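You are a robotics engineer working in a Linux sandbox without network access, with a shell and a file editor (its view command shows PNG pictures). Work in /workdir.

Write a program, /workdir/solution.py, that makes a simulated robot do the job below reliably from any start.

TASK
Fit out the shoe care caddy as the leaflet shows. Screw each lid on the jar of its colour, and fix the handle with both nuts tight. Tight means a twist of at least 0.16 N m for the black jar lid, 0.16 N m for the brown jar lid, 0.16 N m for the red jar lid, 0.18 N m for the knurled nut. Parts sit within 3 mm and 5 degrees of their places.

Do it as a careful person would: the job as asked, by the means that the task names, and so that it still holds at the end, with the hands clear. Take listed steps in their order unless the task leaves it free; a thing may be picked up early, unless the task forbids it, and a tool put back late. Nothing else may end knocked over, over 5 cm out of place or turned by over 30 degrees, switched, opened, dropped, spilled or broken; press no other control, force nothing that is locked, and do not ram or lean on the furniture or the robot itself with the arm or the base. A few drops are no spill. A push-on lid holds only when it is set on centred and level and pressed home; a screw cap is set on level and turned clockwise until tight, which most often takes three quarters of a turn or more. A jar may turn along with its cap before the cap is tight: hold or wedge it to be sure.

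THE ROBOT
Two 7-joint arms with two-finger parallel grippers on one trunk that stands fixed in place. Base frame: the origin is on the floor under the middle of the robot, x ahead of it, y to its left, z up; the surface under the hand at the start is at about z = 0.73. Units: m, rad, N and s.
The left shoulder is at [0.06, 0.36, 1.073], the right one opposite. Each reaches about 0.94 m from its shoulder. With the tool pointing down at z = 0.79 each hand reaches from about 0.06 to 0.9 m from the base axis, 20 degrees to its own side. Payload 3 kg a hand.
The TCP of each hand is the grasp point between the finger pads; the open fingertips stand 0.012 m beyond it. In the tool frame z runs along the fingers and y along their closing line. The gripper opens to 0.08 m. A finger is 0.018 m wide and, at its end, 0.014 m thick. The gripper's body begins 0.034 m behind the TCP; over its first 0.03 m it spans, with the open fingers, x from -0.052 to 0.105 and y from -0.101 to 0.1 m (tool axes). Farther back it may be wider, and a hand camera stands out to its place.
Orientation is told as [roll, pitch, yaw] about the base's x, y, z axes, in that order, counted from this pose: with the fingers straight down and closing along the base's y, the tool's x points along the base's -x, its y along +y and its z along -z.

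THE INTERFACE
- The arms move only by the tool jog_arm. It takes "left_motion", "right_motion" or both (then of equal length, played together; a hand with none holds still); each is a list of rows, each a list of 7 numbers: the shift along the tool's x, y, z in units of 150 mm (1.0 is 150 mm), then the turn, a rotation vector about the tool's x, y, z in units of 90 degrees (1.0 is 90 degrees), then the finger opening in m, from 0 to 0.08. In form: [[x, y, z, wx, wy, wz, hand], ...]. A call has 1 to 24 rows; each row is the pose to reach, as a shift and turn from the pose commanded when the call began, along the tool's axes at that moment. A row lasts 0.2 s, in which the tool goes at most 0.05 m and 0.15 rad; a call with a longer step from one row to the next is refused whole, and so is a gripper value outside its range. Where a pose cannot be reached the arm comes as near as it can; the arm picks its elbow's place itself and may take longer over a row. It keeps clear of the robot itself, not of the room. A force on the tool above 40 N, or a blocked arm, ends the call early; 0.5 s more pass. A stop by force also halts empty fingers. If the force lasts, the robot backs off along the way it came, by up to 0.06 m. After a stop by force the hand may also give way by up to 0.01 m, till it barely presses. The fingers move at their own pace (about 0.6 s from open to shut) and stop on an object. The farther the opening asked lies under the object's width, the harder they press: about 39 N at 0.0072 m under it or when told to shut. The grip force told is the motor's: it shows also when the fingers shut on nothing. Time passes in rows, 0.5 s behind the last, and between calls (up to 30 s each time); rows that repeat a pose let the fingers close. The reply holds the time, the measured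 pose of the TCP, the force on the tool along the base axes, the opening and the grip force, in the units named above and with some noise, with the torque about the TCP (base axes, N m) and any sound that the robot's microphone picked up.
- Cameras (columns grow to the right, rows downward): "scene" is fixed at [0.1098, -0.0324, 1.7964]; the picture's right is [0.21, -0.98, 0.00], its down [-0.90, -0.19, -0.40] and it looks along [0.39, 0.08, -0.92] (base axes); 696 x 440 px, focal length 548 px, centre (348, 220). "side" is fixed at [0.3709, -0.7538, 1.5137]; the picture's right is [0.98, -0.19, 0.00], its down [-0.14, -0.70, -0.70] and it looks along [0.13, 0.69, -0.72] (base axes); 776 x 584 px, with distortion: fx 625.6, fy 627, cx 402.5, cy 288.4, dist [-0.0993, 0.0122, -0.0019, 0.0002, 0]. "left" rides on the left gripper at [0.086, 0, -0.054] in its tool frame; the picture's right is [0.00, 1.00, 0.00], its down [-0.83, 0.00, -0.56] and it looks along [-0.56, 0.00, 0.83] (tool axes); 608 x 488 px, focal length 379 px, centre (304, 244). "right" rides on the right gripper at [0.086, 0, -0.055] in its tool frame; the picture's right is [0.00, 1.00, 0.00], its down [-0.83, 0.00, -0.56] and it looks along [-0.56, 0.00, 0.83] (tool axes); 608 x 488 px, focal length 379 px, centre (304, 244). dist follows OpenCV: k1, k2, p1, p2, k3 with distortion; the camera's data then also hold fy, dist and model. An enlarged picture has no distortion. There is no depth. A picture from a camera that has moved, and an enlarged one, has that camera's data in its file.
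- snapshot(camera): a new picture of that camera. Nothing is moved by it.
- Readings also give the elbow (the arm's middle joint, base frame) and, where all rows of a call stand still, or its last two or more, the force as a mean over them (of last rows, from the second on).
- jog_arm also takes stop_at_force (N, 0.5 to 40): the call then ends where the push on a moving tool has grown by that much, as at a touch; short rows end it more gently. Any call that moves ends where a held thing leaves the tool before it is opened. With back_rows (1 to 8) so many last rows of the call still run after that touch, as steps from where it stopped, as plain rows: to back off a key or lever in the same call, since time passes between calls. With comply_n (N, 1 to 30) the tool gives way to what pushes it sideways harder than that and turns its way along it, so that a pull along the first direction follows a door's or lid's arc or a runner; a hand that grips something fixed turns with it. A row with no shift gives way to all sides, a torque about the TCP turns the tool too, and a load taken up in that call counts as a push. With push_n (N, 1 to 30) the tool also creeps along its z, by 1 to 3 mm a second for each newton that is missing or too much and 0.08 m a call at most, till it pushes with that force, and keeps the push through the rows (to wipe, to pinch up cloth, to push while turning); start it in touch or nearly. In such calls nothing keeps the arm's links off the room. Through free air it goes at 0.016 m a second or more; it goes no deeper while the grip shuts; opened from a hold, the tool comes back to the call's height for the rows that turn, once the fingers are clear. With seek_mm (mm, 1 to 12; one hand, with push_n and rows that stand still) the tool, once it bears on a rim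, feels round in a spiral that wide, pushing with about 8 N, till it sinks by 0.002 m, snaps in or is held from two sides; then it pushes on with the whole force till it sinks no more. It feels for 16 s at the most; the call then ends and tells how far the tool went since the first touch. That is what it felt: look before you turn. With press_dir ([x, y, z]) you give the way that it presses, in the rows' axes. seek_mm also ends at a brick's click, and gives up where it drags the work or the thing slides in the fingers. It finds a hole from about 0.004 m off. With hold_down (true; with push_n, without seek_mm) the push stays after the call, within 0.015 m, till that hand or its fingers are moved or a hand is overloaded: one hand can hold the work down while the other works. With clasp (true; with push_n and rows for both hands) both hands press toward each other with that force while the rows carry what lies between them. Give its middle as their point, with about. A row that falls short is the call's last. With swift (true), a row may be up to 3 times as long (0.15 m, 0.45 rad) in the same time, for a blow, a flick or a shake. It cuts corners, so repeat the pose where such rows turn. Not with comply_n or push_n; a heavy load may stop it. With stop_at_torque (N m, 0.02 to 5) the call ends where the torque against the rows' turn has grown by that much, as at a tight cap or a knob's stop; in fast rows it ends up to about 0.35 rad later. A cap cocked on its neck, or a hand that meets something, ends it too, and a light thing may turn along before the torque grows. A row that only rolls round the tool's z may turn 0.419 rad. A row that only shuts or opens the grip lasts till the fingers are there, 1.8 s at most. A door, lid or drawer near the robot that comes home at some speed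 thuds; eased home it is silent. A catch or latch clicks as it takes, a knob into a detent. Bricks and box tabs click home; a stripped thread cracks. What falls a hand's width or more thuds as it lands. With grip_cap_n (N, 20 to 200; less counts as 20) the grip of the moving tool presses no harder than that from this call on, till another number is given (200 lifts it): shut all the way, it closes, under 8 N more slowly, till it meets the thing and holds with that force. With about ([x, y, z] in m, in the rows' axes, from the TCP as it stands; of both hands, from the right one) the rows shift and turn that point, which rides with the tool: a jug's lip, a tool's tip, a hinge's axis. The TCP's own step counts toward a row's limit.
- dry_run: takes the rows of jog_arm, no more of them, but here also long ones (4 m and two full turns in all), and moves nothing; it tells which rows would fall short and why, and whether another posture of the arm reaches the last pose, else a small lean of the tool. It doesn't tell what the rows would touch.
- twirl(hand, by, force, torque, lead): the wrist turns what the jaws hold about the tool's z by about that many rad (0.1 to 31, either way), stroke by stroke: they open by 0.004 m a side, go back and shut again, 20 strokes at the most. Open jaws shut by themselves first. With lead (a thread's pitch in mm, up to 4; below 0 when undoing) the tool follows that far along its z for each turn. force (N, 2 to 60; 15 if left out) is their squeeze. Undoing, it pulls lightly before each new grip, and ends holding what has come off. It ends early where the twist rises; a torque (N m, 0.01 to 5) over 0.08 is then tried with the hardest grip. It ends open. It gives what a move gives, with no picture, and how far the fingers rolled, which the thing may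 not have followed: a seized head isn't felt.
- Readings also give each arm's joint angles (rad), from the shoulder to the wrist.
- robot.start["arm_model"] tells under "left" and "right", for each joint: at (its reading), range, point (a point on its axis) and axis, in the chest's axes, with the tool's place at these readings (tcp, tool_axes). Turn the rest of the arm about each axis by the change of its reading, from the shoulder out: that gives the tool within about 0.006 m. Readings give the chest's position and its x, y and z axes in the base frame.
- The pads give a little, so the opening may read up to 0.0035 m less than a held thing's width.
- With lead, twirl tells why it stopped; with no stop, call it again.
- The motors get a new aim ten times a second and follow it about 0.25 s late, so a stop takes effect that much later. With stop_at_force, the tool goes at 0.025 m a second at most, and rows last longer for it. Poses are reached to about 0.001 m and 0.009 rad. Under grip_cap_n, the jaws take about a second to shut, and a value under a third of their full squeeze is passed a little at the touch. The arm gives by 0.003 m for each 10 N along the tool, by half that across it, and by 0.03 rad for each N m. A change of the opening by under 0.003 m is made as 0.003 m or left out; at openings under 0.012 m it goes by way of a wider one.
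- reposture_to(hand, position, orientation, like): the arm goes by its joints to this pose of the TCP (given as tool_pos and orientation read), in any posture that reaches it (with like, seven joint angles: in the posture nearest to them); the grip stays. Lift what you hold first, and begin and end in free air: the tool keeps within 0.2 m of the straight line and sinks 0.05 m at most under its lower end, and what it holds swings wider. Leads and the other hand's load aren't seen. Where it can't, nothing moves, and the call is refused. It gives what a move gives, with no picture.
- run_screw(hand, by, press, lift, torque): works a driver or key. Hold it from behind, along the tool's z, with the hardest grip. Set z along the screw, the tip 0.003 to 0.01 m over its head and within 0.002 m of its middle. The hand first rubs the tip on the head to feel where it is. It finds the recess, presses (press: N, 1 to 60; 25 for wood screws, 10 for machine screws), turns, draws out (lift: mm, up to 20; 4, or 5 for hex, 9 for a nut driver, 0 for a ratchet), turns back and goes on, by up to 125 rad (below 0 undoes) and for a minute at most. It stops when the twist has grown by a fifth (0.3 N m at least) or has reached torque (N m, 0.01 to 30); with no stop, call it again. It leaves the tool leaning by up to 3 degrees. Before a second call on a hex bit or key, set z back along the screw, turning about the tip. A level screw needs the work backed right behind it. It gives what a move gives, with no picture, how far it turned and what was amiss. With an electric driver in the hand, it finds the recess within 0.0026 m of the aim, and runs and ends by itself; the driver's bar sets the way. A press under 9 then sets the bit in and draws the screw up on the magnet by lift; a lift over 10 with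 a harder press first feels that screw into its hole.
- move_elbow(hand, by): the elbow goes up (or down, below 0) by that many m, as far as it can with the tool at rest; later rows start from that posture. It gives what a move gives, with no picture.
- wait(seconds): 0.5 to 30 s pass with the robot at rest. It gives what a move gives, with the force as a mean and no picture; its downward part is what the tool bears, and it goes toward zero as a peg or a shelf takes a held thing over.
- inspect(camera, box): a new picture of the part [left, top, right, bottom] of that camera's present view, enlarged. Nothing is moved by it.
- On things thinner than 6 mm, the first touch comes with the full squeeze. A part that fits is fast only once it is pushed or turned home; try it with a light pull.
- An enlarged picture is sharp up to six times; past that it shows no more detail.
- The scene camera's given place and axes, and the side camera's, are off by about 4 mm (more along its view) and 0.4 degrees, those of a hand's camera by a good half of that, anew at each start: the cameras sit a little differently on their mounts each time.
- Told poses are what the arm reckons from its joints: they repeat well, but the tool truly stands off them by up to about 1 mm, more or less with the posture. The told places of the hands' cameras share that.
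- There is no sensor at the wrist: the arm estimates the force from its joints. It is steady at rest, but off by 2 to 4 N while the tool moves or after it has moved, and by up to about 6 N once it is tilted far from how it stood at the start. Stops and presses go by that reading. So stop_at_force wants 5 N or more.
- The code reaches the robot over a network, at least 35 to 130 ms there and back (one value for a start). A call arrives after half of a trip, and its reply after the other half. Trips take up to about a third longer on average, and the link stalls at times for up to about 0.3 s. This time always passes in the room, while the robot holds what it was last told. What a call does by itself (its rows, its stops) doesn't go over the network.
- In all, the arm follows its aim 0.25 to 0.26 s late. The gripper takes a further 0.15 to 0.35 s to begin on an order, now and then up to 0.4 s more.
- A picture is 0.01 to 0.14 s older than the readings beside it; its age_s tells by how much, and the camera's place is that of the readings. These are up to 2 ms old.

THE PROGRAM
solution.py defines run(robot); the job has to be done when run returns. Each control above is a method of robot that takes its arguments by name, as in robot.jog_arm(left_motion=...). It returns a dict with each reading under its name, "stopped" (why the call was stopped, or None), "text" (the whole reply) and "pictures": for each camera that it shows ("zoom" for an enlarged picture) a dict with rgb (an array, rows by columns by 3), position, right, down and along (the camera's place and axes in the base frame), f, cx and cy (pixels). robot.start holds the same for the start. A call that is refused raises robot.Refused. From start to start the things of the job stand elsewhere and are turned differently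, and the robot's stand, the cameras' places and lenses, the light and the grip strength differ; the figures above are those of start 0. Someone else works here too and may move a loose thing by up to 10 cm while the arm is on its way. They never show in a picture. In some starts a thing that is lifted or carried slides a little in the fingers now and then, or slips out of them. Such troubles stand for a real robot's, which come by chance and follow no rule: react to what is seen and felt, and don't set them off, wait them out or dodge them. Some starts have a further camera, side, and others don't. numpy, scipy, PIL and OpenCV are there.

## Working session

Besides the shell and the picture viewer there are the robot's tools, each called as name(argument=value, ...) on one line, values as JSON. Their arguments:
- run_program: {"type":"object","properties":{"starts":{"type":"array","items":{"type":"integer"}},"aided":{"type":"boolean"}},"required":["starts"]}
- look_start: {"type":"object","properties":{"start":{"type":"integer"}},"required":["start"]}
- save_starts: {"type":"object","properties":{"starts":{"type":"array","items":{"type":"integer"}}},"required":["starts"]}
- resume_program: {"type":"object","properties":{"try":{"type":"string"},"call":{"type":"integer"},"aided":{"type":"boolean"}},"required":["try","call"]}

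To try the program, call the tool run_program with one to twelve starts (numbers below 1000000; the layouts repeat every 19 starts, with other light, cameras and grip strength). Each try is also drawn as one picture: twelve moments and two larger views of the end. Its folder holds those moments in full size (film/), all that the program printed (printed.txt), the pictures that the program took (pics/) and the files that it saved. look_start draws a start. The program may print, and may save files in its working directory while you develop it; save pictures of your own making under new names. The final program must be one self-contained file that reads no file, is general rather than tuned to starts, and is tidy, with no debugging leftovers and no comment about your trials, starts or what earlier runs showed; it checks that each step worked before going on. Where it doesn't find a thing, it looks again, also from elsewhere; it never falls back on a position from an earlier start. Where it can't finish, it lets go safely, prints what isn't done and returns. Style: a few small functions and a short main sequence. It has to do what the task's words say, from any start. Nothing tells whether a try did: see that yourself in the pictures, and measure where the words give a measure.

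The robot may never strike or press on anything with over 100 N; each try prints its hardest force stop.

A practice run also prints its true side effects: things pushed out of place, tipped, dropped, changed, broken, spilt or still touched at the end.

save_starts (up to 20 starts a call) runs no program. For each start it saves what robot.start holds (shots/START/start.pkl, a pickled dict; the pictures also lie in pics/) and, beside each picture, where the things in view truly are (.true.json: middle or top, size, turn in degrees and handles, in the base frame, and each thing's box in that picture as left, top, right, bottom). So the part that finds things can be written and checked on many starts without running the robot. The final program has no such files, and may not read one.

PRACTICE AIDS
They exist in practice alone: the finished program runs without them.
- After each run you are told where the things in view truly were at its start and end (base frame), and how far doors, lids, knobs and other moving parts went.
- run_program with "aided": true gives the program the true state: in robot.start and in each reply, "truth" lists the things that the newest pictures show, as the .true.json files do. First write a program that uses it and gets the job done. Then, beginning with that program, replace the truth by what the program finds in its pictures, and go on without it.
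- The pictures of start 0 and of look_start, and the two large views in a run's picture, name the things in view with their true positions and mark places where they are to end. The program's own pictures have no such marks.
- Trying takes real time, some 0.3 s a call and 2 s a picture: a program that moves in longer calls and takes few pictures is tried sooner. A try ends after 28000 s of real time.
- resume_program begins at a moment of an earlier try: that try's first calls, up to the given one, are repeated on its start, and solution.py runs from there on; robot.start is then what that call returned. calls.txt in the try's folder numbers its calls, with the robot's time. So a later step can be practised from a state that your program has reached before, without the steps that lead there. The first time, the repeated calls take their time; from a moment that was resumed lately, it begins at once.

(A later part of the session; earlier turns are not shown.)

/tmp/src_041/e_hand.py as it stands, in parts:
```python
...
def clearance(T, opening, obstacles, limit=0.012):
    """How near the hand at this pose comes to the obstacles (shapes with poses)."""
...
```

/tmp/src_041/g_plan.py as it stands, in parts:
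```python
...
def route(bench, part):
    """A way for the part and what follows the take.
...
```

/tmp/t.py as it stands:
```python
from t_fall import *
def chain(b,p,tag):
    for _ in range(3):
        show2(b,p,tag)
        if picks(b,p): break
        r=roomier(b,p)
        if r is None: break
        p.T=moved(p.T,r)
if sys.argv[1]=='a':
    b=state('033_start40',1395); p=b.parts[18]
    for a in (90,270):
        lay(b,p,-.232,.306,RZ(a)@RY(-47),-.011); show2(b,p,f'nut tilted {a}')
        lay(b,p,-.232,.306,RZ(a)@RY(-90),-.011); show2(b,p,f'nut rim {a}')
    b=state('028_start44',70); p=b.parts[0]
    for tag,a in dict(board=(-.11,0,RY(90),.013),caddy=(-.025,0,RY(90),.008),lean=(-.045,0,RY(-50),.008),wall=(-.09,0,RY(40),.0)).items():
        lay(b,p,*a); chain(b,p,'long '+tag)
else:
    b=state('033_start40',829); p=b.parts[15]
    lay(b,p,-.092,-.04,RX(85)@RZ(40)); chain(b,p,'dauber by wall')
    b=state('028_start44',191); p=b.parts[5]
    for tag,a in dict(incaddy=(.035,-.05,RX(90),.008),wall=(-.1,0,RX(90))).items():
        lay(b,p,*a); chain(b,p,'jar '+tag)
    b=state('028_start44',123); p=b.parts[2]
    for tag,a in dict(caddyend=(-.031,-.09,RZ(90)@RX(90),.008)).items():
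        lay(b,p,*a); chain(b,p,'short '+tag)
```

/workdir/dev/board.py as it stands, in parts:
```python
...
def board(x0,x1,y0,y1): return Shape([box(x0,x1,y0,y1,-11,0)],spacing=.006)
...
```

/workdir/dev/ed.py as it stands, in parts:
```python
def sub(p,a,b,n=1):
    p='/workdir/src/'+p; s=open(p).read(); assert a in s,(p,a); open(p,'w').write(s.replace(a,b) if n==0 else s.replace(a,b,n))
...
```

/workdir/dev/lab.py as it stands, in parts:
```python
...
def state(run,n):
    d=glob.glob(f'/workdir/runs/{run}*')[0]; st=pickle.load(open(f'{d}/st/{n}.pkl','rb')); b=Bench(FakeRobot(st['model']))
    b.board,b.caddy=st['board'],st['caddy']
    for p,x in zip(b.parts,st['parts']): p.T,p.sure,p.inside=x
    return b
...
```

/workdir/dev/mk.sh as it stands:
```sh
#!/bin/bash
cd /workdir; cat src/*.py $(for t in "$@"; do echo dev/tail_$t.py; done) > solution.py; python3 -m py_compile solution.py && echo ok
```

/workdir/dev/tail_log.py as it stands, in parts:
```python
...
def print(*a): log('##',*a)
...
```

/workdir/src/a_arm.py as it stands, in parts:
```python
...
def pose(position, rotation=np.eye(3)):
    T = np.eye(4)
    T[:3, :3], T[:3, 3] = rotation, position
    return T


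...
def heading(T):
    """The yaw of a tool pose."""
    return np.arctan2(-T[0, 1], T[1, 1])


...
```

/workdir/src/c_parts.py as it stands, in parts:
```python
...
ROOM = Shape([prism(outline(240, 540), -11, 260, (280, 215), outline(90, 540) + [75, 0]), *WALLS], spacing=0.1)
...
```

```bash
cd /workdir; f=runs/041_start120/log.txt; n=$(grep -n "STATE .* black lid" $f | head -1 | cut -d: -f1); m=$(grep -n "## black lid" $f | head -1 | cut -d: -f1); sed -n "$n,${m}p" $f | grep -v "repos\|look " | cut -c1-230 | awk '/^==/{k=14} /##|spot|^==/{print;next} k>0{print;k--}' | head -90
```

```text
== black lid left insert cost=6.9 hold=0.00 w=0.055 take [ 124.  175.   15.  -48.  265. -387.] put [  -30.   104.    70.     2.    -1. -1732.] 1s
 #310 jog_a l t=517 [538.4   8.7 969.7] [ 0.01 -0.01 -1.82] F [2 1 0] op=68.7  
 #312 jog_a l t=521 [724.1 213.3 871.5] [-0.1   0.24 -0.4 ] F [0 0 0] op=68.7  
 #314 jog_a l t=522 [708.  215.7 813.6] [-0.1   0.25 -0.4 ] F [1 0 1] op=68.7  
   fit LID n=2 r=6 share=0.49 [ 1.2 -0.3  0.  -0.1 -0.2 20.8]
   fit LID n=2 r=6 share=0.49 [  1.6  -0.5  -1.  -11.2 -26.    0.4]
## the black lid is not where it should be
 #316 jog_a r t=524 [ 329.9 -660.1 1120.2] [-0.  0.  0.] F [-1  0  0] op=79.6  
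 #317 jog_a l t=526 [708.1 215.7 813.6] [-0.1   0.25 -0.4 ] F [1 0 1] op=68.7  
 #318 jog_a l t=527 [708.1 215.7 813.6] [-0.1   0.25 -0.4 ] F [1 0 1] op=76.8  
 #319 jog_a l t=530 [723.5 215.4 871.7] [-0.1   0.25 -0.4 ] F [ 1  0 -1] op=76.8 {'stop_at_force': 15} 
 #320 jog_a l t=532 [724.2 215.6 969.5] [-0.1   0.25 -0.4 ] F [ 1  0 -1] op=76.8  
 #322 jog_a l t=536 [611.3 179.5 949.4] [ 0.  -0.   1.1] F [1 0 2] op=76.8  
 #325 jog_a l t=540 [683.6 216.4 950.1] [-0.   0.5  0. ] F [-1 -1  1] op=76.8  
 #328 jog_a l t=543 [589.9 215.2 949.3] [ 0.  0. -0.] F [ 0 -1  0] op=76.8  
 #331 jog_a l t=547 [615.  251.5 949.6] [ 0.   0.  -1.2] F [ 0 -1  0] op=76.8  
  spot black lid guess [121. 175.] reach 0.09 but ['nut'] -> 0.83 [171. 221.  -3.] [-0.    0.01  1.  ] 14s
== black lid left insert cost=8.7 hold=0.00 w=0.055 take [  171.   222.     9.     8.   -13. -1514.] put [  -29.   104.    70.    -0.    -1. -1734.] 1s
 #336 jog_a l t=567 [643.3 229.1 969.6] [ 0.   0.1 -2.4] F [1 0 0] op=68.7  
 #338 jog_a l t=570 [737.7 262.5 870.4] [ 0.01  0.   -1.52] F [0 0 0] op=68.7  
 #340 jog_a l t=572 [738.1 262.4 810.2] [ 0.01 -0.   -1.52] F [1 0 1] op=68.7  
   fit LID n=2 r=6 share=0.83 [-0.1 -0.  -0.  -0.5  0.1 -1.1]
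   fit LID n=2 r=6 share=0.85 [  0.   -0.8  -1.1 -21.    4.2   5. ]
 #342 jog_a l t=573 [739.5 262.8 803.9] [ 0.02 -0.01 -1.51] F [2 0 0] op=68.7 {'stop_at_force': 8} stopped in row 1 (left hand): the force on the tool changed by as much as was asked; the commanded pose now li
## the fingers met something on their way to the black lid
 #343 jog_a r t=575 [ 330.  -660.1 1120.2] [-0.  0.  0.] F [ 1 -1  0] op=79.6  
 #344 jog_a l t=576 [738.9 262.6 804.8] [ 0.01 -0.   -1.51] F [-1 -1  1] op=68.7  
 #345 jog_a l t=578 [738.9 262.6 804.8] [ 0.01 -0.   -1.51] F [-1 -1  1] op=76.8  
 #346 jog_a l t=581 [737.9 262.3 864.8] [ 0.01 -0.   -1.51] F [ 1  0 -2] op=76.8 {'stop_at_force': 15} 
 #347 jog_a l t=582 [738.  262.7 968.7] [ 0.01 -0.   -1.51] F [ 0  0 -1] op=76.8  
 #349 jog_a l t=588 [612.  226.7 949.5] [ 0.  -0.   1.1] F [1 0 0] op=76.8  
 #352 jog_a l t=591 [683.1 262.5 949.6] [-0.   0.5 -0. ] F [0 1 1] op=76.8  
 #355 jog_a l t=595 [589.5 262.3 949.5] [-0.  0. -0.] F [ 0 -1  0] op=76.8  
  spot black lid guess [171. 221.] reach 0.09 but [] -> 0.81 [172. 221.  -2.] [0.04 0.05 1.  ] 14s
== black lid left insert cost=8.7 hold=0.00 w=0.055 take [  170.   222.    10.     2.   -64. -1020.] put [  -29.   104.    70.    -2.    -1. -1733.] 1s
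 #363 jog_a l t=619 [643.1 276.1 969.3] [-0.    0.09 -2.4 ] F [ 0 -1  0] op=68.7  
 #365 jog_a l t=623 [733.1 264.7 871.2] [ 0.03 -0.06 -1.02] F [1 0 0] op=68.7  
 #367 jog_a l t=624 [735.1 264.  811.4] [ 0.03 -0.06 -1.02] F [0 1 1] op=68.7  
   fit LID n=2 r=6 share=0.70 [ 0.1 -0.   0.   0.   0.3  1.1]
   fit LID n=2 r=6 share=0.85 [ -0.4   0.1  -1.3  18.7  36.5 -62.5]
 #369 jog_a l t=627 [739.5 263.5 780.9] [ 0.02 -0.02 -1.08] F [ 0 -1  0] op=68.7 {'stop_at_force': 8} stopped in row 2 (left hand): the force on the tool changed by as much as was asked; the commanded pose now li
## the fingers met something on their way to the black lid
 #370 jog_a r t=628 [ 329.9 -660.1 1120.2] [-0.  0.  0.] F [-1  1  1] op=79.6  
 #371 jog_a l t=630 [739.3 263.3 780.5] [ 0.01 -0.02 -1.09] F [1 0 0] op=68.7  
 #372 jog_a l t=632 [739.3 263.3 780.5] [ 0.01 -0.02 -1.09] F [1 0 0] op=76.8  
 #373 jog_a l t=634 [738.3 263.6 840.2] [ 0.01 -0.02 -1.09] F [-1  0 -2] op=76.8 {'stop_at_force': 15} 
 #374 jog_a l t=636 [738.  262.8 969.4] [ 0.01 -0.02 -1.08] F [ 0  0 -1] op=76.8  
 #376 jog_a l t=641 [611.3 226.2 948.7] [0.  0.  1.1] F [-2 -1  2] op=76.8  
 #379 jog_a l t=645 [683.5 262.9 950.1] [-0.   0.5 -0. ] F [-1  0  0] op=76.8  
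 #382 jog_a l t=648 [590.6 261.8 949.2] [ 0. -0.  0.] F [0 0 1] op=76.8  
  spot black lid guess [171. 221.] reach 0.09 but [] -> 0.86 [172. 221.  -3.] [0.01 0.01 1.  ] 14s
== black lid left insert cost=8.7 hold=0.00 w=0.055 take [  171.   222.     9.     4.   -20. -1994.] put [  -29.   104.    70.    -2.    -3. -1732.] 1s
 #390 jog_a l t=673 [642.6 275.6 970.2] [-0.    0.09 -2.4 ] F [ 1  1 -1] op=68.7  
 #392 jog_a l t=676 [737.9 264.3 870.4] [ 0.02 -0.   -1.99] F [ 0 -2  1] op=68.7  
 #394 jog_a l t=677 [738.3 263.1 810.8] [ 0.01 -0.01 -1.99] F [0 1 0] op=68.7  
   fit LID n=2 r=6 share=0.84 [ -0.    0.1  -0.1  -0.3   0.1 -18.7]
   fit LID n=2 r=6 share=0.91 [ -0.5  -1.   -1.9 -26.3  10.6  18.5]
 #396 jog_a l t=680 [739.8 261.7 778.5] [ 0.   -0.   -2.02] F [ 0  2 -1] op=68.7 {'stop_at_force': 8} stopped in row 2 (left hand): the force on the tool changed by as much as was asked; the commanded pose now li
## the fingers met something on their way to the black lid
 #397 jog_a r t=681 [ 330.  -660.  1120.2] [-0.  0.  0.] F [-1  0 -1] op=79.6  
 #398 jog_a l t=682 [739.8 262.  778.7] [ 0.   -0.   -2.02] F [0 2 0] op=68.7  
 #399 jog_a l t=684 [739.8 262.  778.7] [ 0.   -0.   -2.02] F [0 2 0] op=76.8  
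 #400 jog_a l t=687 [739.7 262.  838.9] [ 0.   -0.   -2.02] F [ 0  1 -2] op=76.8 {'stop_at_force': 15} 
 #401 jog_a l t=689 [739.5 262.4 969.2] [ 0.   -0.   -2.02] F [ 2 -1  0] op=76.8  
 #403 jog_a l t=695 [611.7 227.9 949.8] [0.  0.  1.1] F [0 0 1] op=76.8  
 #406 jog_a l t=698 [683.8 262.1 950.6] [0.  0.5 0. ] F [-1  0  0] op=76.8  
 #409 jog_a l t=702 [590.  261.7 949.7] [ 0. -0.  0.] F [-1  0  1] op=76.8  
  spot black lid guess [172. 222.] reach 0.09 but [] -> 0.86 [172. 221.  -4.] [ 0.02 -0.01  1.  ] 15s
== black lid left insert cost=8.8 hold=0.00 w=0.055 take [ 171.  222.    8.   -7.  -17. -423.] put [  -29.   104.    70.    -2.    -3. -1733.] 1s
 #417 jog_a l t=728 [642.8 276.3 969.4] [ 0.    0.09 -2.4 ] F [ 1  1 -1] op=68.7  
 #419 jog_a l t=733 [739.3 262.4 869.9] [-0.01 -0.02 -0.43] F [ 0 -1  0] op=68.7  
 #421 jog_a l t=734 [738.2 262.4 809.9] [-0.   -0.02 -0.42] F [0 0 0] op=68.7  
   fit LID n=2 r=6 share=0.84 [-0.1 -0.2  0.  -0.3 -0.4 26.2]
   fit LID n=2 r=6 share=0.87 [  0.2  -0.4  -0.3 -10.  -15.8 -43.2]
 #423 jog_a l t=738 [739.5 262.5 750.1] [ 0.01  0.   -0.4 ] F [0 0 2] op=68.7 {'stop_at_force': 8} 
 #424 jog_a l t=740 [739.4 262.5 749.9] [ 0.01  0.   -0.4 ] F [0 0 2] op=55.1  
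   fit LID n=1 r=2 share=0.81 [-0.1  0.4  0.1 -1.  -1.9 -0. ]
   fit LID n=1 r=6 share=0.82 [-0.5  0.4  0.4 -3.8 -7.6  0.8]
   arch z [ 58.  58.  77. 115. 154. 154. 130.]
 #426 jog_a l t=745 [588.8 160.4 915.3] [ 0.01 -0.   -1.46] F [2 0 1] op=55.1  
 #427 jog_a l t=748 [539.4 146.1 891.8] [ 0.01 -0.   -1.73] F [ 1 -1  0] op=55.1  
 #429 jog_a l t=749 [540.4 144.7 836.6] [ 0.01  0.   -1.74] F [1 0 0] op=54.4  
   fit LID n=1 r=2 share=0.79 [ 0.6  0.1  0.5 -1.   1.1  0. ]
## black lid: 0.8 mm and 0.0 degrees off its place
```

```bash
cd /workdir; f=runs/041_start117/log.txt; n=$(grep -n "STATE .* red jar" $f | head -1 | cut -d: -f1); m=$(grep -n "## red jar" $f | head -1 | cut -d: -f1); sed -n "$n,${m}p" $f | grep -v "repos\|look " | cut -c1-230 | awk '/^==/{k=10} /##|spot|^==/{print;next} k>0{print;k--}' | head -70; cat src/g_plan.py
```

```text
== red jar left stand cost=3.0 hold=1.00 w=0.055 take [-222.  378.   12. -203.  401.  306.] put False 98s
 #247 jog_a l t=440 [504.4 -91.9 969.4] [ 0.    0.2  -0.79] F [1 0 0] op=62.7  
 #249 jog_a l t=444 [336.3 299.  861.9] [-0.14  0.42  0.28] F [2 1 1] op=62.7  
 #251 jog_a l t=446 [316.8 284.5 807.2] [-0.15  0.42  0.28] F [2 0 1] op=62.7  
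   fit JAR n=2 r=6 share=0.78 [-0.7  0.1 -0.2  0.1  0.7 19.2]
   fit JAR n=2 r=6 share=0.84 [-0.8  0.2 -1.4  6.   5.5 31.3]
 #253 jog_a l t=449 [296.6 270.1 757.8] [-0.16  0.42  0.29] F [2 0 1] op=62.7 {'stop_at_force': 8} stopped in row 3 (left hand): the force on the tool changed by as much as was asked; the commanded pose now li
## the fingers met something on their way to the red jar
 #254 jog_a r t=451 [ 329.6 -660.  1120.1] [ 0. -0.  0.] F [-1  0 -2] op=79.5  
 #255 jog_a l t=452 [296.8 270.2 758.1] [-0.16  0.42  0.29] F [2 0 1] op=62.7  
 #256 jog_a l t=454 [296.8 270.2 758.1] [-0.16  0.42  0.29] F [2 0 1] op=70.6  
 #257 jog_a l t=457 [316.9 286.6 812.1] [-0.16  0.42  0.29] F [1 1 0] op=70.6 {'stop_at_force': 15} 
  spot red jar guess [-230.  376.] reach 0.10 but [] -> 0.85 [-231.  375.   20.] [ 0.35 -0.07  0.94] 22s
== red jar left stand cost=3.4 hold=1.00 w=0.055 take [-224.  376.   11.  144.  161. -299.] put False 106s
 #274 jog_a l t=508 [334.  244.6 970.4] [ 0.   0.1 -2.4] F [ 0  0 -1] op=62.7  
 #276 jog_a l t=513 [309.1 247.1 869.3] [ 0.12  0.18 -0.3 ] F [2 2 0] op=62.7  
 #278 jog_a l t=514 [301.5 257.9 811.4] [ 0.12  0.18 -0.29] F [2 1 1] op=62.7  
   fit JAR n=2 r=6 share=0.93 [-0.1 -0.4 -0.2 -0.   0.1 -5.3]
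   fit JAR n=2 r=6 share=0.93 [-0.2 -0.5 -0.4 -2.3  5.  -3.5]
 #280 jog_a l t=517 [294.9 266.  759.6] [ 0.12  0.18 -0.3 ] F [ 2 -1  2] op=62.7 {'stop_at_force': 8} stopped in row 3 (left hand): the force on the tool changed by as much as was asked; the commanded pose now li
## the fingers met something on their way to the red jar
 #281 jog_a r t=519 [ 329.7 -660.  1120.1] [ 0. -0.  0.] F [-1  0 -1] op=79.5  
 #282 jog_a l t=520 [294.8 266.1 759.6] [ 0.12  0.18 -0.3 ] F [ 1 -1  1] op=62.7  
 #283 jog_a l t=522 [294.9 266.1 759.6] [ 0.12  0.18 -0.3 ] F [ 1 -1  1] op=70.6  
 #284 jog_a l t=525 [302.6 256.3 818.3] [ 0.12  0.18 -0.3 ] F [1 0 0] op=70.6 {'stop_at_force': 15} 
  spot red jar guess [-231.  375.] reach 0.10 but [] -> 0.84 [-231.  375.   20.] [ 0.01 -0.35  0.94] 22s
== red jar left stand cost=3.0 hold=1.00 w=0.055 take [ -229.   377.    25.  -239.  -143. -2916.] put False 107s
 #301 jog_a l t=576 [334.7 245.  969.4] [ 0.   0.1 -2.4] F [ 1  0 -1] op=62.7  
 #303 jog_a l t=580 [307.2 280.7 883.5] [ 0.08 -0.17 -2.94] F [1 0 1] op=62.7  
 #305 jog_a l t=581 [297.5 275.6 825.9] [ 0.09 -0.17 -2.94] F [2 1 0] op=62.7  
   fit JAR n=2 r=6 share=0.85 [  0.1  -0.9  -0.2   0.   -0.2 -10.5]
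   fit JAR n=2 r=6 share=0.85 [ -0.3  -0.9  -0.6 -21.1  -1.   48.3]
 #307 jog_a l t=586 [289.  267.9 765.5] [ 0.08 -0.17 -2.94] F [1 2 0] op=62.7 {'stop_at_force': 8} 
 #308 jog_a l t=588 [289.  267.9 765.5] [ 0.08 -0.17 -2.94] F [1 2 1] op=54.3  
   fit JAR n=1 r=2 share=0.73 [ 0.4 -0.  -0.7 -0.2  2.3  0. ]
   fit JAR n=1 r=6 share=0.73 [ 0.8  0.1 -1.1  1.1 -3.2  0.2]
   arch z [58. 58. 59. 61. 69. 69. 58.]
## the red jar is not where it should be
  spot red jar guess [-125.   -0.] reach 0.10 but [] -> 0.81 [-129.    0.   24.] [0.01 0.01 1.  ] 20s
== red jar right insert cost=1.6 hold=0.00 w=0.049 take [-129.    1.   52.  -12.   -0. 1364.] put [ -30.  -34.   64.    1.   -1. 1049.] 2s
 #343 jog_a r t=663 [ 407.5 -122.8  970.3] [0.  0.1 2.4] F [0 0 1] op=62.7  
 #345 jog_a r t=666 [ 387.2 -107.5  913.3] [-0.01  0.    1.36] F [0 0 0] op=62.7  
 #347 jog_a r t=668 [ 387.6 -108.7  853.7] [-0.01  0.01  1.36] F [-2  0 -1] op=62.7  
   fit JAR n=2 r=6 share=0.86 [-0.2  0.1 -0.   0.2  0.2 11.1]
   fit JAR n=2 r=6 share=0.86 [-0.2  0.2 -0.   1.2  1.2  6.6]
 #349 jog_a r t=671 [ 388.1 -108.4  793.3] [0.   0.   1.38] F [-2 -1 -1] op=62.7 {'stop_at_force': 8} 
 #350 jog_a r t=673 [ 388.  -108.5  793.3] [0.   0.   1.38] F [-1 -1 -1] op=48.2  
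   fit JAR n=1 r=2 share=0.89 [ 0.3  0.5 -0.2 -1.7 -0.2 -0. ]
   fit JAR n=1 r=6 share=0.89 [ 0.4  0.5 -0.2 -2.9 -0.2 -0.5]
   arch z [58. 58. 63. 66. 67. 63. 58.]
## red jar: 0.7 mm and 0.1 degrees off its place


# ---------------------------------------------------------------- planning

Way = collections.namedtuple("Way", "cost hand hold take put")
NO_WAY = Way(np.inf, None, None, None, None)


def ranked(bench, poses, opening, obstacles):
    """The tool poses at which the hand points downwards and is clear, with a cost for leaning and for being near things."""
    clear = [T for T in poses if T[2, 2] < -0.55 and clearance(T, opening, obstacles, 0.001) > 0.0003]
    return sorted(((0.006 / max(clearance(moved(T, UP * 0.008), opening, obstacles, 0.008), 0.0003) + 3 * (1 + T[2, 2])
                    + 2 * (clearance(T, opening, [(ROOM, bench.board)], 0.001) < 0), T) for T in clear), key=first)


def effort(hand, T):
    """The posture for a tool pose and what it costs; more on the other hand's side and where the hand has failed before."""
    q, cost = hand.posture(T)
    cost += np.interp(T[1, 3], [0.1, 0.15, 0.24], [0, 0.15, 1.5], right=np.inf) if hand.side == "right" else np.interp(T[1, 3], [-0.3, -0.1], [0.6, 0], left=np.inf)
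    return q, cost + sum(np.abs(S - T)[:3, :3].max() < 0.4 and np.abs(S - T)[:3, 3].max() < 0.02 for S in hand.shunned)


def easiest(hand, options, opening, obstacles, like=None):
    """Of ranked poses, the one that suits this hand best and that it can come to from above and from behind.

    With `like`, a tool pose, one is preferred from which the wrist has little to turn."""
    best, roll = (np.inf, None), None if like is None else hand.posture(like)[0][6]
    for cost, T in options:
        if cost < best[0]:
            q, awkward = effort(hand, T)
            cost += awkward + (0 if roll is None else 0.15 * abs(q[6] - roll))
            ways = [back(T, 0.03), back(T, 0.06), moved(T, UP * 0.03), moved(T, UP * 0.08), back(T, 0.12)]
            if (cost < best[0] and all(clearance(way, opening, obstacles, 0.001) > 0 for way in ways)
                    and all(np.isfinite(hand.posture(way)[1]) for way in (ways[-1], at_least(ways[-1], ALOFT), moved(T, UP * 0.12)))):
                best = cost, T
    return best


def landings(bench, part, goal, hold):
    """Ranked tool poses that put a part so held on the goal; better ones leave it in view, and a lid room to turn."""
    def hidden(T):
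        marks = place(T @ inv(hold.T), part.shape.top - 0.055 * UP * (part.shape is DAUBER))
        return np.any([shape.hides(place(inv(S), marks), place(inv(S) @ T, MOUNT[:3, 3])) for shape, S in bench.things(part, part.on)
                       if shape in (CADDY, DAUBER)], 0).mean()

    def cramped(T):
        turned_on = (about(T[:3, 3], UP * angle) @ T for angle in (-0.5, -0.2, 0.2, 0.5) if part.shape is LID)
        return sum(clearance(other, 0.066, bench.round_lid(part), 0.004) < 0.003 for other in turned_on)

    options = ranked(bench, [goal @ S @ hold.T for S in part.turns], hold.width + 0.006, bench.obstacles(part, part.on))
    return sorted(((cost + 3 * hidden(T) + 2 * cramped(T), T) for cost, T in options), key=first)


def grips(bench, part, hold):
    """Ranked tool poses that give this hold on the part as it lies."""
    return ranked(bench, [part.T @ S @ hold.T for S in part.turns], hold.gape, bench.obstacles(part))


def plan(bench, part):
    """The cheapest way for one hand to take the part straight to its spot."""
    best = NO_WAY
    for hold in sorted(part.holds, key=first):
        takes = grips(bench, part, hold) if hold.cost + 1.5 < best.cost else []
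        puts = landings(bench, part, bench.over(part), hold) if takes and hold.cost + takes[0][0] + 0.75 < best.cost else []
        for hand in bench.hands:
            put_cost, put = easiest(hand, puts, hold.width + 0.006, bench.obstacles(part, part.on))
            take_cost, take = easiest(hand, takes if put is not None else [], hold.gape, bench.obstacles(part), put)
            best = min(best, Way(hold.cost + take_cost + put_cost, hand, hold, take, put), key=first)
    return best


def endings(bench, part, hand):
    """The ways in which a hand that had got the part could put it on its spot, cheapest first."""
    ways = (Way(hold.cost + cost, hand, hold, None, put) for hold in part.holds for cost, put in
            [easiest(hand, landings(bench, part, bench.over(part), hold), hold.width + 0.006, bench.obstacles(part, part.on))])
    return sorted((way for way in ways if way.put is not None), key=first)[:5]


def meetings(bench, giver, other, point):
    """Poses of the giving hand that show a point of its load over the board's front, with both hands pointing inwards.

    `other`, the taking hand's pose, and the point are in the giver's tool frame."""
    apart = unit(UP - other[:3, 2])
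    for yaw, roll in itertools.product((0, -0.6, 0.6), np.arange(12) * np.pi / 6):
        R = turn(UP * yaw) @ turn([np.sign(giver.points[0, 1]) * np.pi / 2, 0, 0]) @ turn(UP * roll) @ raised(apart)
        if max(R[2, 2], R[2] @ other[:3, 2]) < 0.1:
            yield 2 + R[2, 2] + R[2] @ other[:3, 2] + abs(yaw) / 2, pose(place(bench.board, [-0.11, 0, 0.25]) - R @ point, R)


def handover(bench, part, giver, held, width, ways):
    """The best of the other hand's `ways` on from the giver's fingers, and the pose at which the giver is to offer the part."""
    best, fixed = (NO_WAY, None), bench.obstacles(part) + [(ROOM, bench.board)]
    pairs = [(way, held @ S @ way.hold.T) for way in ways for S in part.turns[::1 + len(part.turns) // 20]]
    pairs = [(way.cost + 0.01 / room + other[2, 2], way, other) for way, other in pairs if other[2, 2] < 0.6
             for room in [clearance(other, way.hold.gape, body(np.eye(4), width + 0.007))] if room > 0.003]
    for cost, way, other in sorted(pairs, key=first)[:8]:
        if all(clearance(back(other, away), way.hold.gape, body(back(np.eye(4), gone), width + 0.007)) > 0.002
               for away, gone in ((0.02, 0), (0.05, 0), (0, 0.02), (0, 0.05))):
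            for lean, T in meetings(bench, giver, other, place(held, part.shape.middle)):
                total = cost + lean + sum(hand.posture(back(S, away))[1] for hand, S in ((giver, T), (way.hand, T @ other)) for away in (0, 0.12)) / 2
                if total < best[0].cost and min(clearance(T, width, fixed), clearance(T @ other, 0.08, fixed)) > 0.01:
                    best = way._replace(cost=total, take=T @ other), T
    return best


def picks(bench, part):
    """The ways in which a hand can pick the part up at all, cheapest first."""
    options = [(hold, takes) for hold in part.holds + part.spare for takes in [grips(bench, part, hold)] if takes]
    options = sorted(options, key=lambda option: option[0].cost + option[1][0][0])[:150]
    ways = (Way(hold.cost + cost, hand, hold, take, None) for hold, takes in options for hand in bench.hands
            for cost, take in [easiest(hand, takes, hold.gape, bench.obstacles(part))])
    return sorted((way for way in ways if way.take is not None), key=first)


def plan_handover(bench, part, options):
    """The best of these picks from which the other hand can take the part on to its spot."""
    best = NO_WAY
    for giver, taker in (bench.hands, bench.hands[::-1]):
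        ways = endings(bench, part, taker)
        for pick in [pick for pick in options if pick.hand is giver and ways][:40]:
            if pick.cost + ways[0].cost + 3.5 < best.cost:
                onward = handover(bench, part, giver, inv(pick.hold.T), pick.hold.width, ways)[0]
                best = min(best, pick._replace(cost=pick.cost + onward.cost), key=first)
    return best


def cells(points):
    return np.clip((points[:, :2] + [0.2, 0.8]) / 0.002, 0, 799).astype(np.int32)


def relief(bench, part):
    """Maps of how high things stand, each wider than the last; a loose thing is allowed for everywhere."""
    heights = np.zeros((800, 800), np.float32)
    solids = [place(T, solid.corners) for shape, T in bench.things(part) for solid in shape.solids]
    for corners in sorted(solids, key=lambda corners: corners[:, 2].max()):
        cv2.fillConvexPoly(heights, cv2.convexHull(cells(corners)[:, ::-1].copy()), corners[:, 2].max())
    return [cv2.dilate(np.maximum(heights, bench.board[2, 3] + 0.046), np.ones((size, size))) for size in range(1, 14, 2)]


def arch(bench, hand, part, goal):
    """Tool poses that take the held part to above a tool pose: low, so round tall things rather than over them."""
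    maps, direct = relief(bench, part), hand.arc(goal)
    points = np.vstack([place(hand.held, part.shape.cloud), fingers(round(hand.opening * 1000)).cloud, PALM.cloud])

    def lowest(T):
        cloud, heights = place(T, points), maps[min(int(np.linalg.norm((T - goal)[:2, 3]) / 0.008), 6)]
        return T[2, 3] + 0.012 + np.max(heights[tuple(cells(cloud).T)] - cloud[:, 2])

    bulge, paths = np.minimum(2.5 * np.sin(np.linspace(0, np.pi, len(direct))), 1), []
    for aside, twist in itertools.product((0, -0.03, -0.06, -0.09, -0.12, 0.05, 0.1), (0, 0.3, -0.3)):
        path = [pose(T[:3, 3] + aside * share * bench.board[:3, 0], turn(UP * twist * share) @ T[:3, :3]) for T, share in zip(direct, bulge)]
        need = [lowest(T) for T in path]
        need[0], need[-1] = max(need[0], hand.T[2, 3]), max(need[-1], goal[2, 3])
        need = [min(max(need[:k + 2]), max(need[max(k - 1, 0):])) for k in range(len(path))]
        outside = np.mean([max(-0.14 - bench.on_board(part, T @ hand.held)[0], 0) for T in path])
        paths.append((max(need) + np.mean(need) + 0.4 * abs(aside) + 0.05 * abs(twist) + 2 * outside,
                      [moved(T, UP * (height - T[2, 3])) for T, height in zip(path, need)]))
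    return next(path for _, path in sorted(paths, key=first) if path is paths[0][1]
                or all(hand.posture(T)[1] < 2 and clearance(T, 0.08, [(ROOM, bench.board)]) > 0 for T in path[3:-3:3]))


def free_spots(bench, part, R=np.eye(3)):
    """Poses on the board at which the part, turned by R, has room: in front, or away from the edge if it rolls easily."""
    middle = [(0.25, 0), (-0.25, 0)] * (part.shape is DAUBER)
    for y, x in [*middle, *itertools.product((0, 0.055, -0.055, 0.17, -0.17, 0.25, 0.33), (-0.125, -0.188))]:
        T = bench.board @ pose([x, y, 0]) @ resting(part.shape, R)
        if spacing(part.shape, T, bench.obstacles(part)[2:]) > 0.008:
            yield T


def flat_spots(bench, part):
    """Free poses at which the part rests on the side that is lowest now, those first at which it lies along the board."""
    axis = np.argmax(np.abs(part.T[2, :3]))
    turns = [turn(UP * yaw) @ raised(np.eye(3)[axis] * np.sign(part.T[2, axis])) for yaw in np.arange(4) * np.pi / 2]
    return (T for R in sorted(turns, key=lambda R: np.ptp(part.shape.cloud @ R[0])) for T in free_spots(bench, part, R))


def footings(part, held):
    """Turns at which a part so held can be let go to land on its foot, with a cost for tilt, for lean and for lying across the board."""
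    turns = [(lean, downward(yaw, lean) @ held[:3, :3]) for yaw in np.arange(8) * np.pi / 4 for lean in np.arange(-2, 7) * 0.15]
    return sorted(((4 * max(tilt(R) - 0.15, 0) + abs(lean) + 20 * (part.sides < 5) * np.ptp(part.shape.cloud @ R[0]), R) for lean, R in turns
                   if tilt(R) < 0.85 and part.shape not in (LONG, SHORT, DAUBER)), key=first)


def standing_spots(bench, part, held):
    return (T for _, R in footings(part, held) for T in free_spots(bench, part, R))


def roomier(bench, part):
    """A short level shift, of those that are free for the part and not towards the table's edge, that gives room to take it."""
    obstacles = bench.obstacles(part)
    poses = [(T, hold.gape) for hold in part.spare for S in part.turns for T in [part.T @ S @ hold.T] if T[2, 2] < -0.92 and abs(T[2, 1]) < 0.3]
    poses = [(T, gape) for T, gape in poses if clearance(T, gape, obstacles[:2], 0.001) > 0]

    def free(shift):
        return (bench.on_board(part, moved(part.T, shift))[0] > min(bench.on_board(part, part.T)[0] - 0.001, -0.17)
                and all(spacing(part.shape, moved(part.T, share * shift + UP * 0.003), obstacles) > -0.001 for share in (0.3, 0.6, 1)))

    def room(shift):
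        gaps = sorted(max(clearance(moved(T, shift), gape, obstacles[2:], 0.005), 0) for T, gape in poses[::1 + len(poses) // 100])
        return sum(gaps[-5:]) + 0.3 * spacing(part.shape, moved(part.T, shift), obstacles[2:]) - 0.08 * np.linalg.norm(shift)

    shifts = (bench.board[:3, :3] @ [x, y, 0] / 1000 for x in (0, -8, 8, -18, 18, -30, 30, -60, 60) for y in (0, -12, 12, -30, 30, -60, 60) if x or y)
    return max(filter(free, shifts), key=room, default=None)


def route(bench, part):
    """A way for the part and what follows the take.

    That is to "insert" it, to "stand" it where it can be taken better, to "pass" it to the other hand, or to "lay" it in a free place."""
    way = plan(bench, part)
    if way.hand:
        return way, "insert"
    options = picks(bench, part)
    stands = [(way.cost + cost, way) for way in options for cost, _ in footings(part, inv(way.hold.T))[:1]]
    if stands:
        return min(stands, key=first)[1], "stand"
    way = plan_handover(bench, part, options)
    return (way, "pass") if way.hand else ((options + [NO_WAY])[0], "lay")
```

```bash
cd /workdir/dev; export PYTHONPATH=.:$PYTHONPATH OMP_NUM_THREADS=1; python3 - <<'E'
from ed import *
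sub('g_plan.py','''                    + 2 * (clearance(T, opening, [(ROOM, bench.board)], 0.001) < 0), T) for T in clear), key=first)''',
'''                    + np.interp(clearance(T, opening, [(ROOM, bench.board)], 0.001), [-0.1, -0.001, 0], [7, 2, 0]), T) for T in clear), key=first)''')
E
cat > t_room.py <<'E'
from lab import *
b=state('041_start120',sys.argv[1]); lid=b.parts[7]; lid.T=b.board@pose([.171,.221,-.010]); lid.sure=True
for k in range(3):
    w,d=route(b,lid); print(d,w.hand.side,round(w.cost,2),round(heading(w.take),2),clearance(w.take,.069,[(ROOM,b.board)])); w.hand.shunned.append(w.take)
E
python3 t_room.py $(grep "STATE .* black lid" ../runs/041_start120/log.txt | head -1 | cut -d' ' -f2); cd ..; grep -B12 -A3 "## the fingers did not close on the brown jar" runs/041_start121/log.txt | cut -c1-200;  grep -B9 -A1 "## the fingers met something on their way to the red lid" runs/041_start122/log.txt | cut -c1-200; grep -B9 -A1 "## the fingers met something on their way to the nut" runs/041_start119/log.txt | cut -c1-200
```

```text
insert left 9.96 0.0 -0.022431734999999592
insert left 10.6 -0.52 -0.03655203571868079
insert left 10.75 0.53 -0.03655203571868068
STATE 219 brown jar
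== brown jar left insert cost=1.5 hold=0.00 w=0.049 take [ -30.  345.   53.   -8.    2. -184.] put [ -33.   33.   65.    1.   -1. -788.] 1s
 #220 jog_a l t=359 [437.1  -5.3 969.9] [-0.01 -0.   -1.58] F [-1  0  1] op=62.8  
 #221 repos l t=361 [438.9 236.6 969.9] [-0.01 -0.   -0.18] F [0 0 1] op=62.8  
 #222 jog_a l t=362 [438.6 236.  914.1] [-0.01  0.01 -0.18] F [-1  1  1] op=62.8  
 #223 look left
 #224 jog_a l t=363 [438.5 236.4 854.2] [-0.01  0.   -0.18] F [-1  0  1] op=62.8  
 #225 look left
   fit JAR n=2 r=6 share=0.87 [-0.4  0.4 -0.2 -0.4 -0.  73.4]
   fit JAR n=2 r=6 share=0.87 [-0.1  0.3 -0.7 -3.3 -0.8  4.8]
 #226 jog_a l t=367 [437.  237.1 793.6] [ 0.    0.   -0.11] F [-1  0  2] op=62.8 {'stop_at_force': 8} 
 #227 jog_a l t=368 [437.  237.1 793.7] [ 0.    0.   -0.11] F [-1  0  2] op=0.0  
## the fingers did not close on the brown jar
 #228 jog_a r t=370 [ 330.9 -660.4 1120.1] [ 0. -0.  0.] F [-1 -1  2] op=80.0  
 #229 jog_a l t=371 [437.  237.1 793.7] [ 0.    0.   -0.11] F [-1  0  2] op=0.0  
 #230 jog_a l t=373 [437.  237.1 793.7] [ 0.    0.   -0.11] F [-1  0  2] op=8.0  
 #446 jog_a l t=833 [438.9 125.  970.8] [-0.  -0.   1.2] F [ 0 -2 -1] op=63.3  
 #447 repos l t=841 [301.5 328.2 970.3] [ 0.02 -0.26  2.5 ] F [-1 -3 -1] op=63.3  
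 #448 jog_a l t=843 [301.1 328.5 874. ] [ 0.02 -0.26  2.49] F [ 0 -2  0] op=63.3  
 #449 look left
 #450 jog_a l t=844 [289.8 335.4 815.7] [ 0.02 -0.26  2.49] F [ 0 -1 -1] op=63.3  
 #451 look left
   fit LID n=2 r=6 share=0.80 [  0.3   0.7  -0.   -0.2   0.2 -22.2]
   fit LID n=2 r=6 share=0.81 [-0.1  0.9 -0.5 -6.9  8.9 10.2]
 #452 jog_a l t=845 [289.7 336.5 814.9] [ 0.02 -0.26  2.49] F [ 0 -2  0] op=63.3 {'stop_at_force': 8} 
## the fingers met something on their way to the red lid
 #453 jog_a r t=847 [ 329.4 -660.  1119.8] [0.   0.01 0.  ] F [0 1 1] op=79.9  
 #844 jog_a l t=1609 [350.6 364.9 969.7] [-0.01  0.1  -2.39] F [ 0 -1 -1] op=38.9  
 #845 repos l t=1612 [335.2 352.2 970. ] [0.   0.01 2.52] F [ 1 -1  0] op=38.9  
 #846 jog_a l t=1613 [336.3 352.3 889.7] [0.   0.   2.52] F [ 1 -2 -1] op=38.9  
 #847 look left
 #848 jog_a l t=1614 [336.  352.3 889.6] [0.   0.   2.52] F [ 0 -2 -1] op=38.9  
 #849 look left
   fit NUT n=2 r=6 share=0.93 [ -0.1  -0.1   0.   -0.   -0.  -14.3]
   fit NUT n=2 r=6 share=0.93 [  0.2  -0.3   0.6  -3.5  -5.4 -14. ]
 #850 jog_a l t=1615 [336.  352.5 887.9] [0.   0.   2.52] F [ 1 -1 -1] op=38.9 {'stop_at_force': 8} 
## the fingers met something on their way to the nut
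 #851 jog_a r t=1616 [ 329.6 -658.9 1120.4] [-0.  0.  0.] F [ 1 -1  0] op=79.9  
```

```bash
cd /workdir; dev/mk.sh log; rm -rf /tmp/src_042; cp -r src /tmp/src_042
```

```text
ok
```

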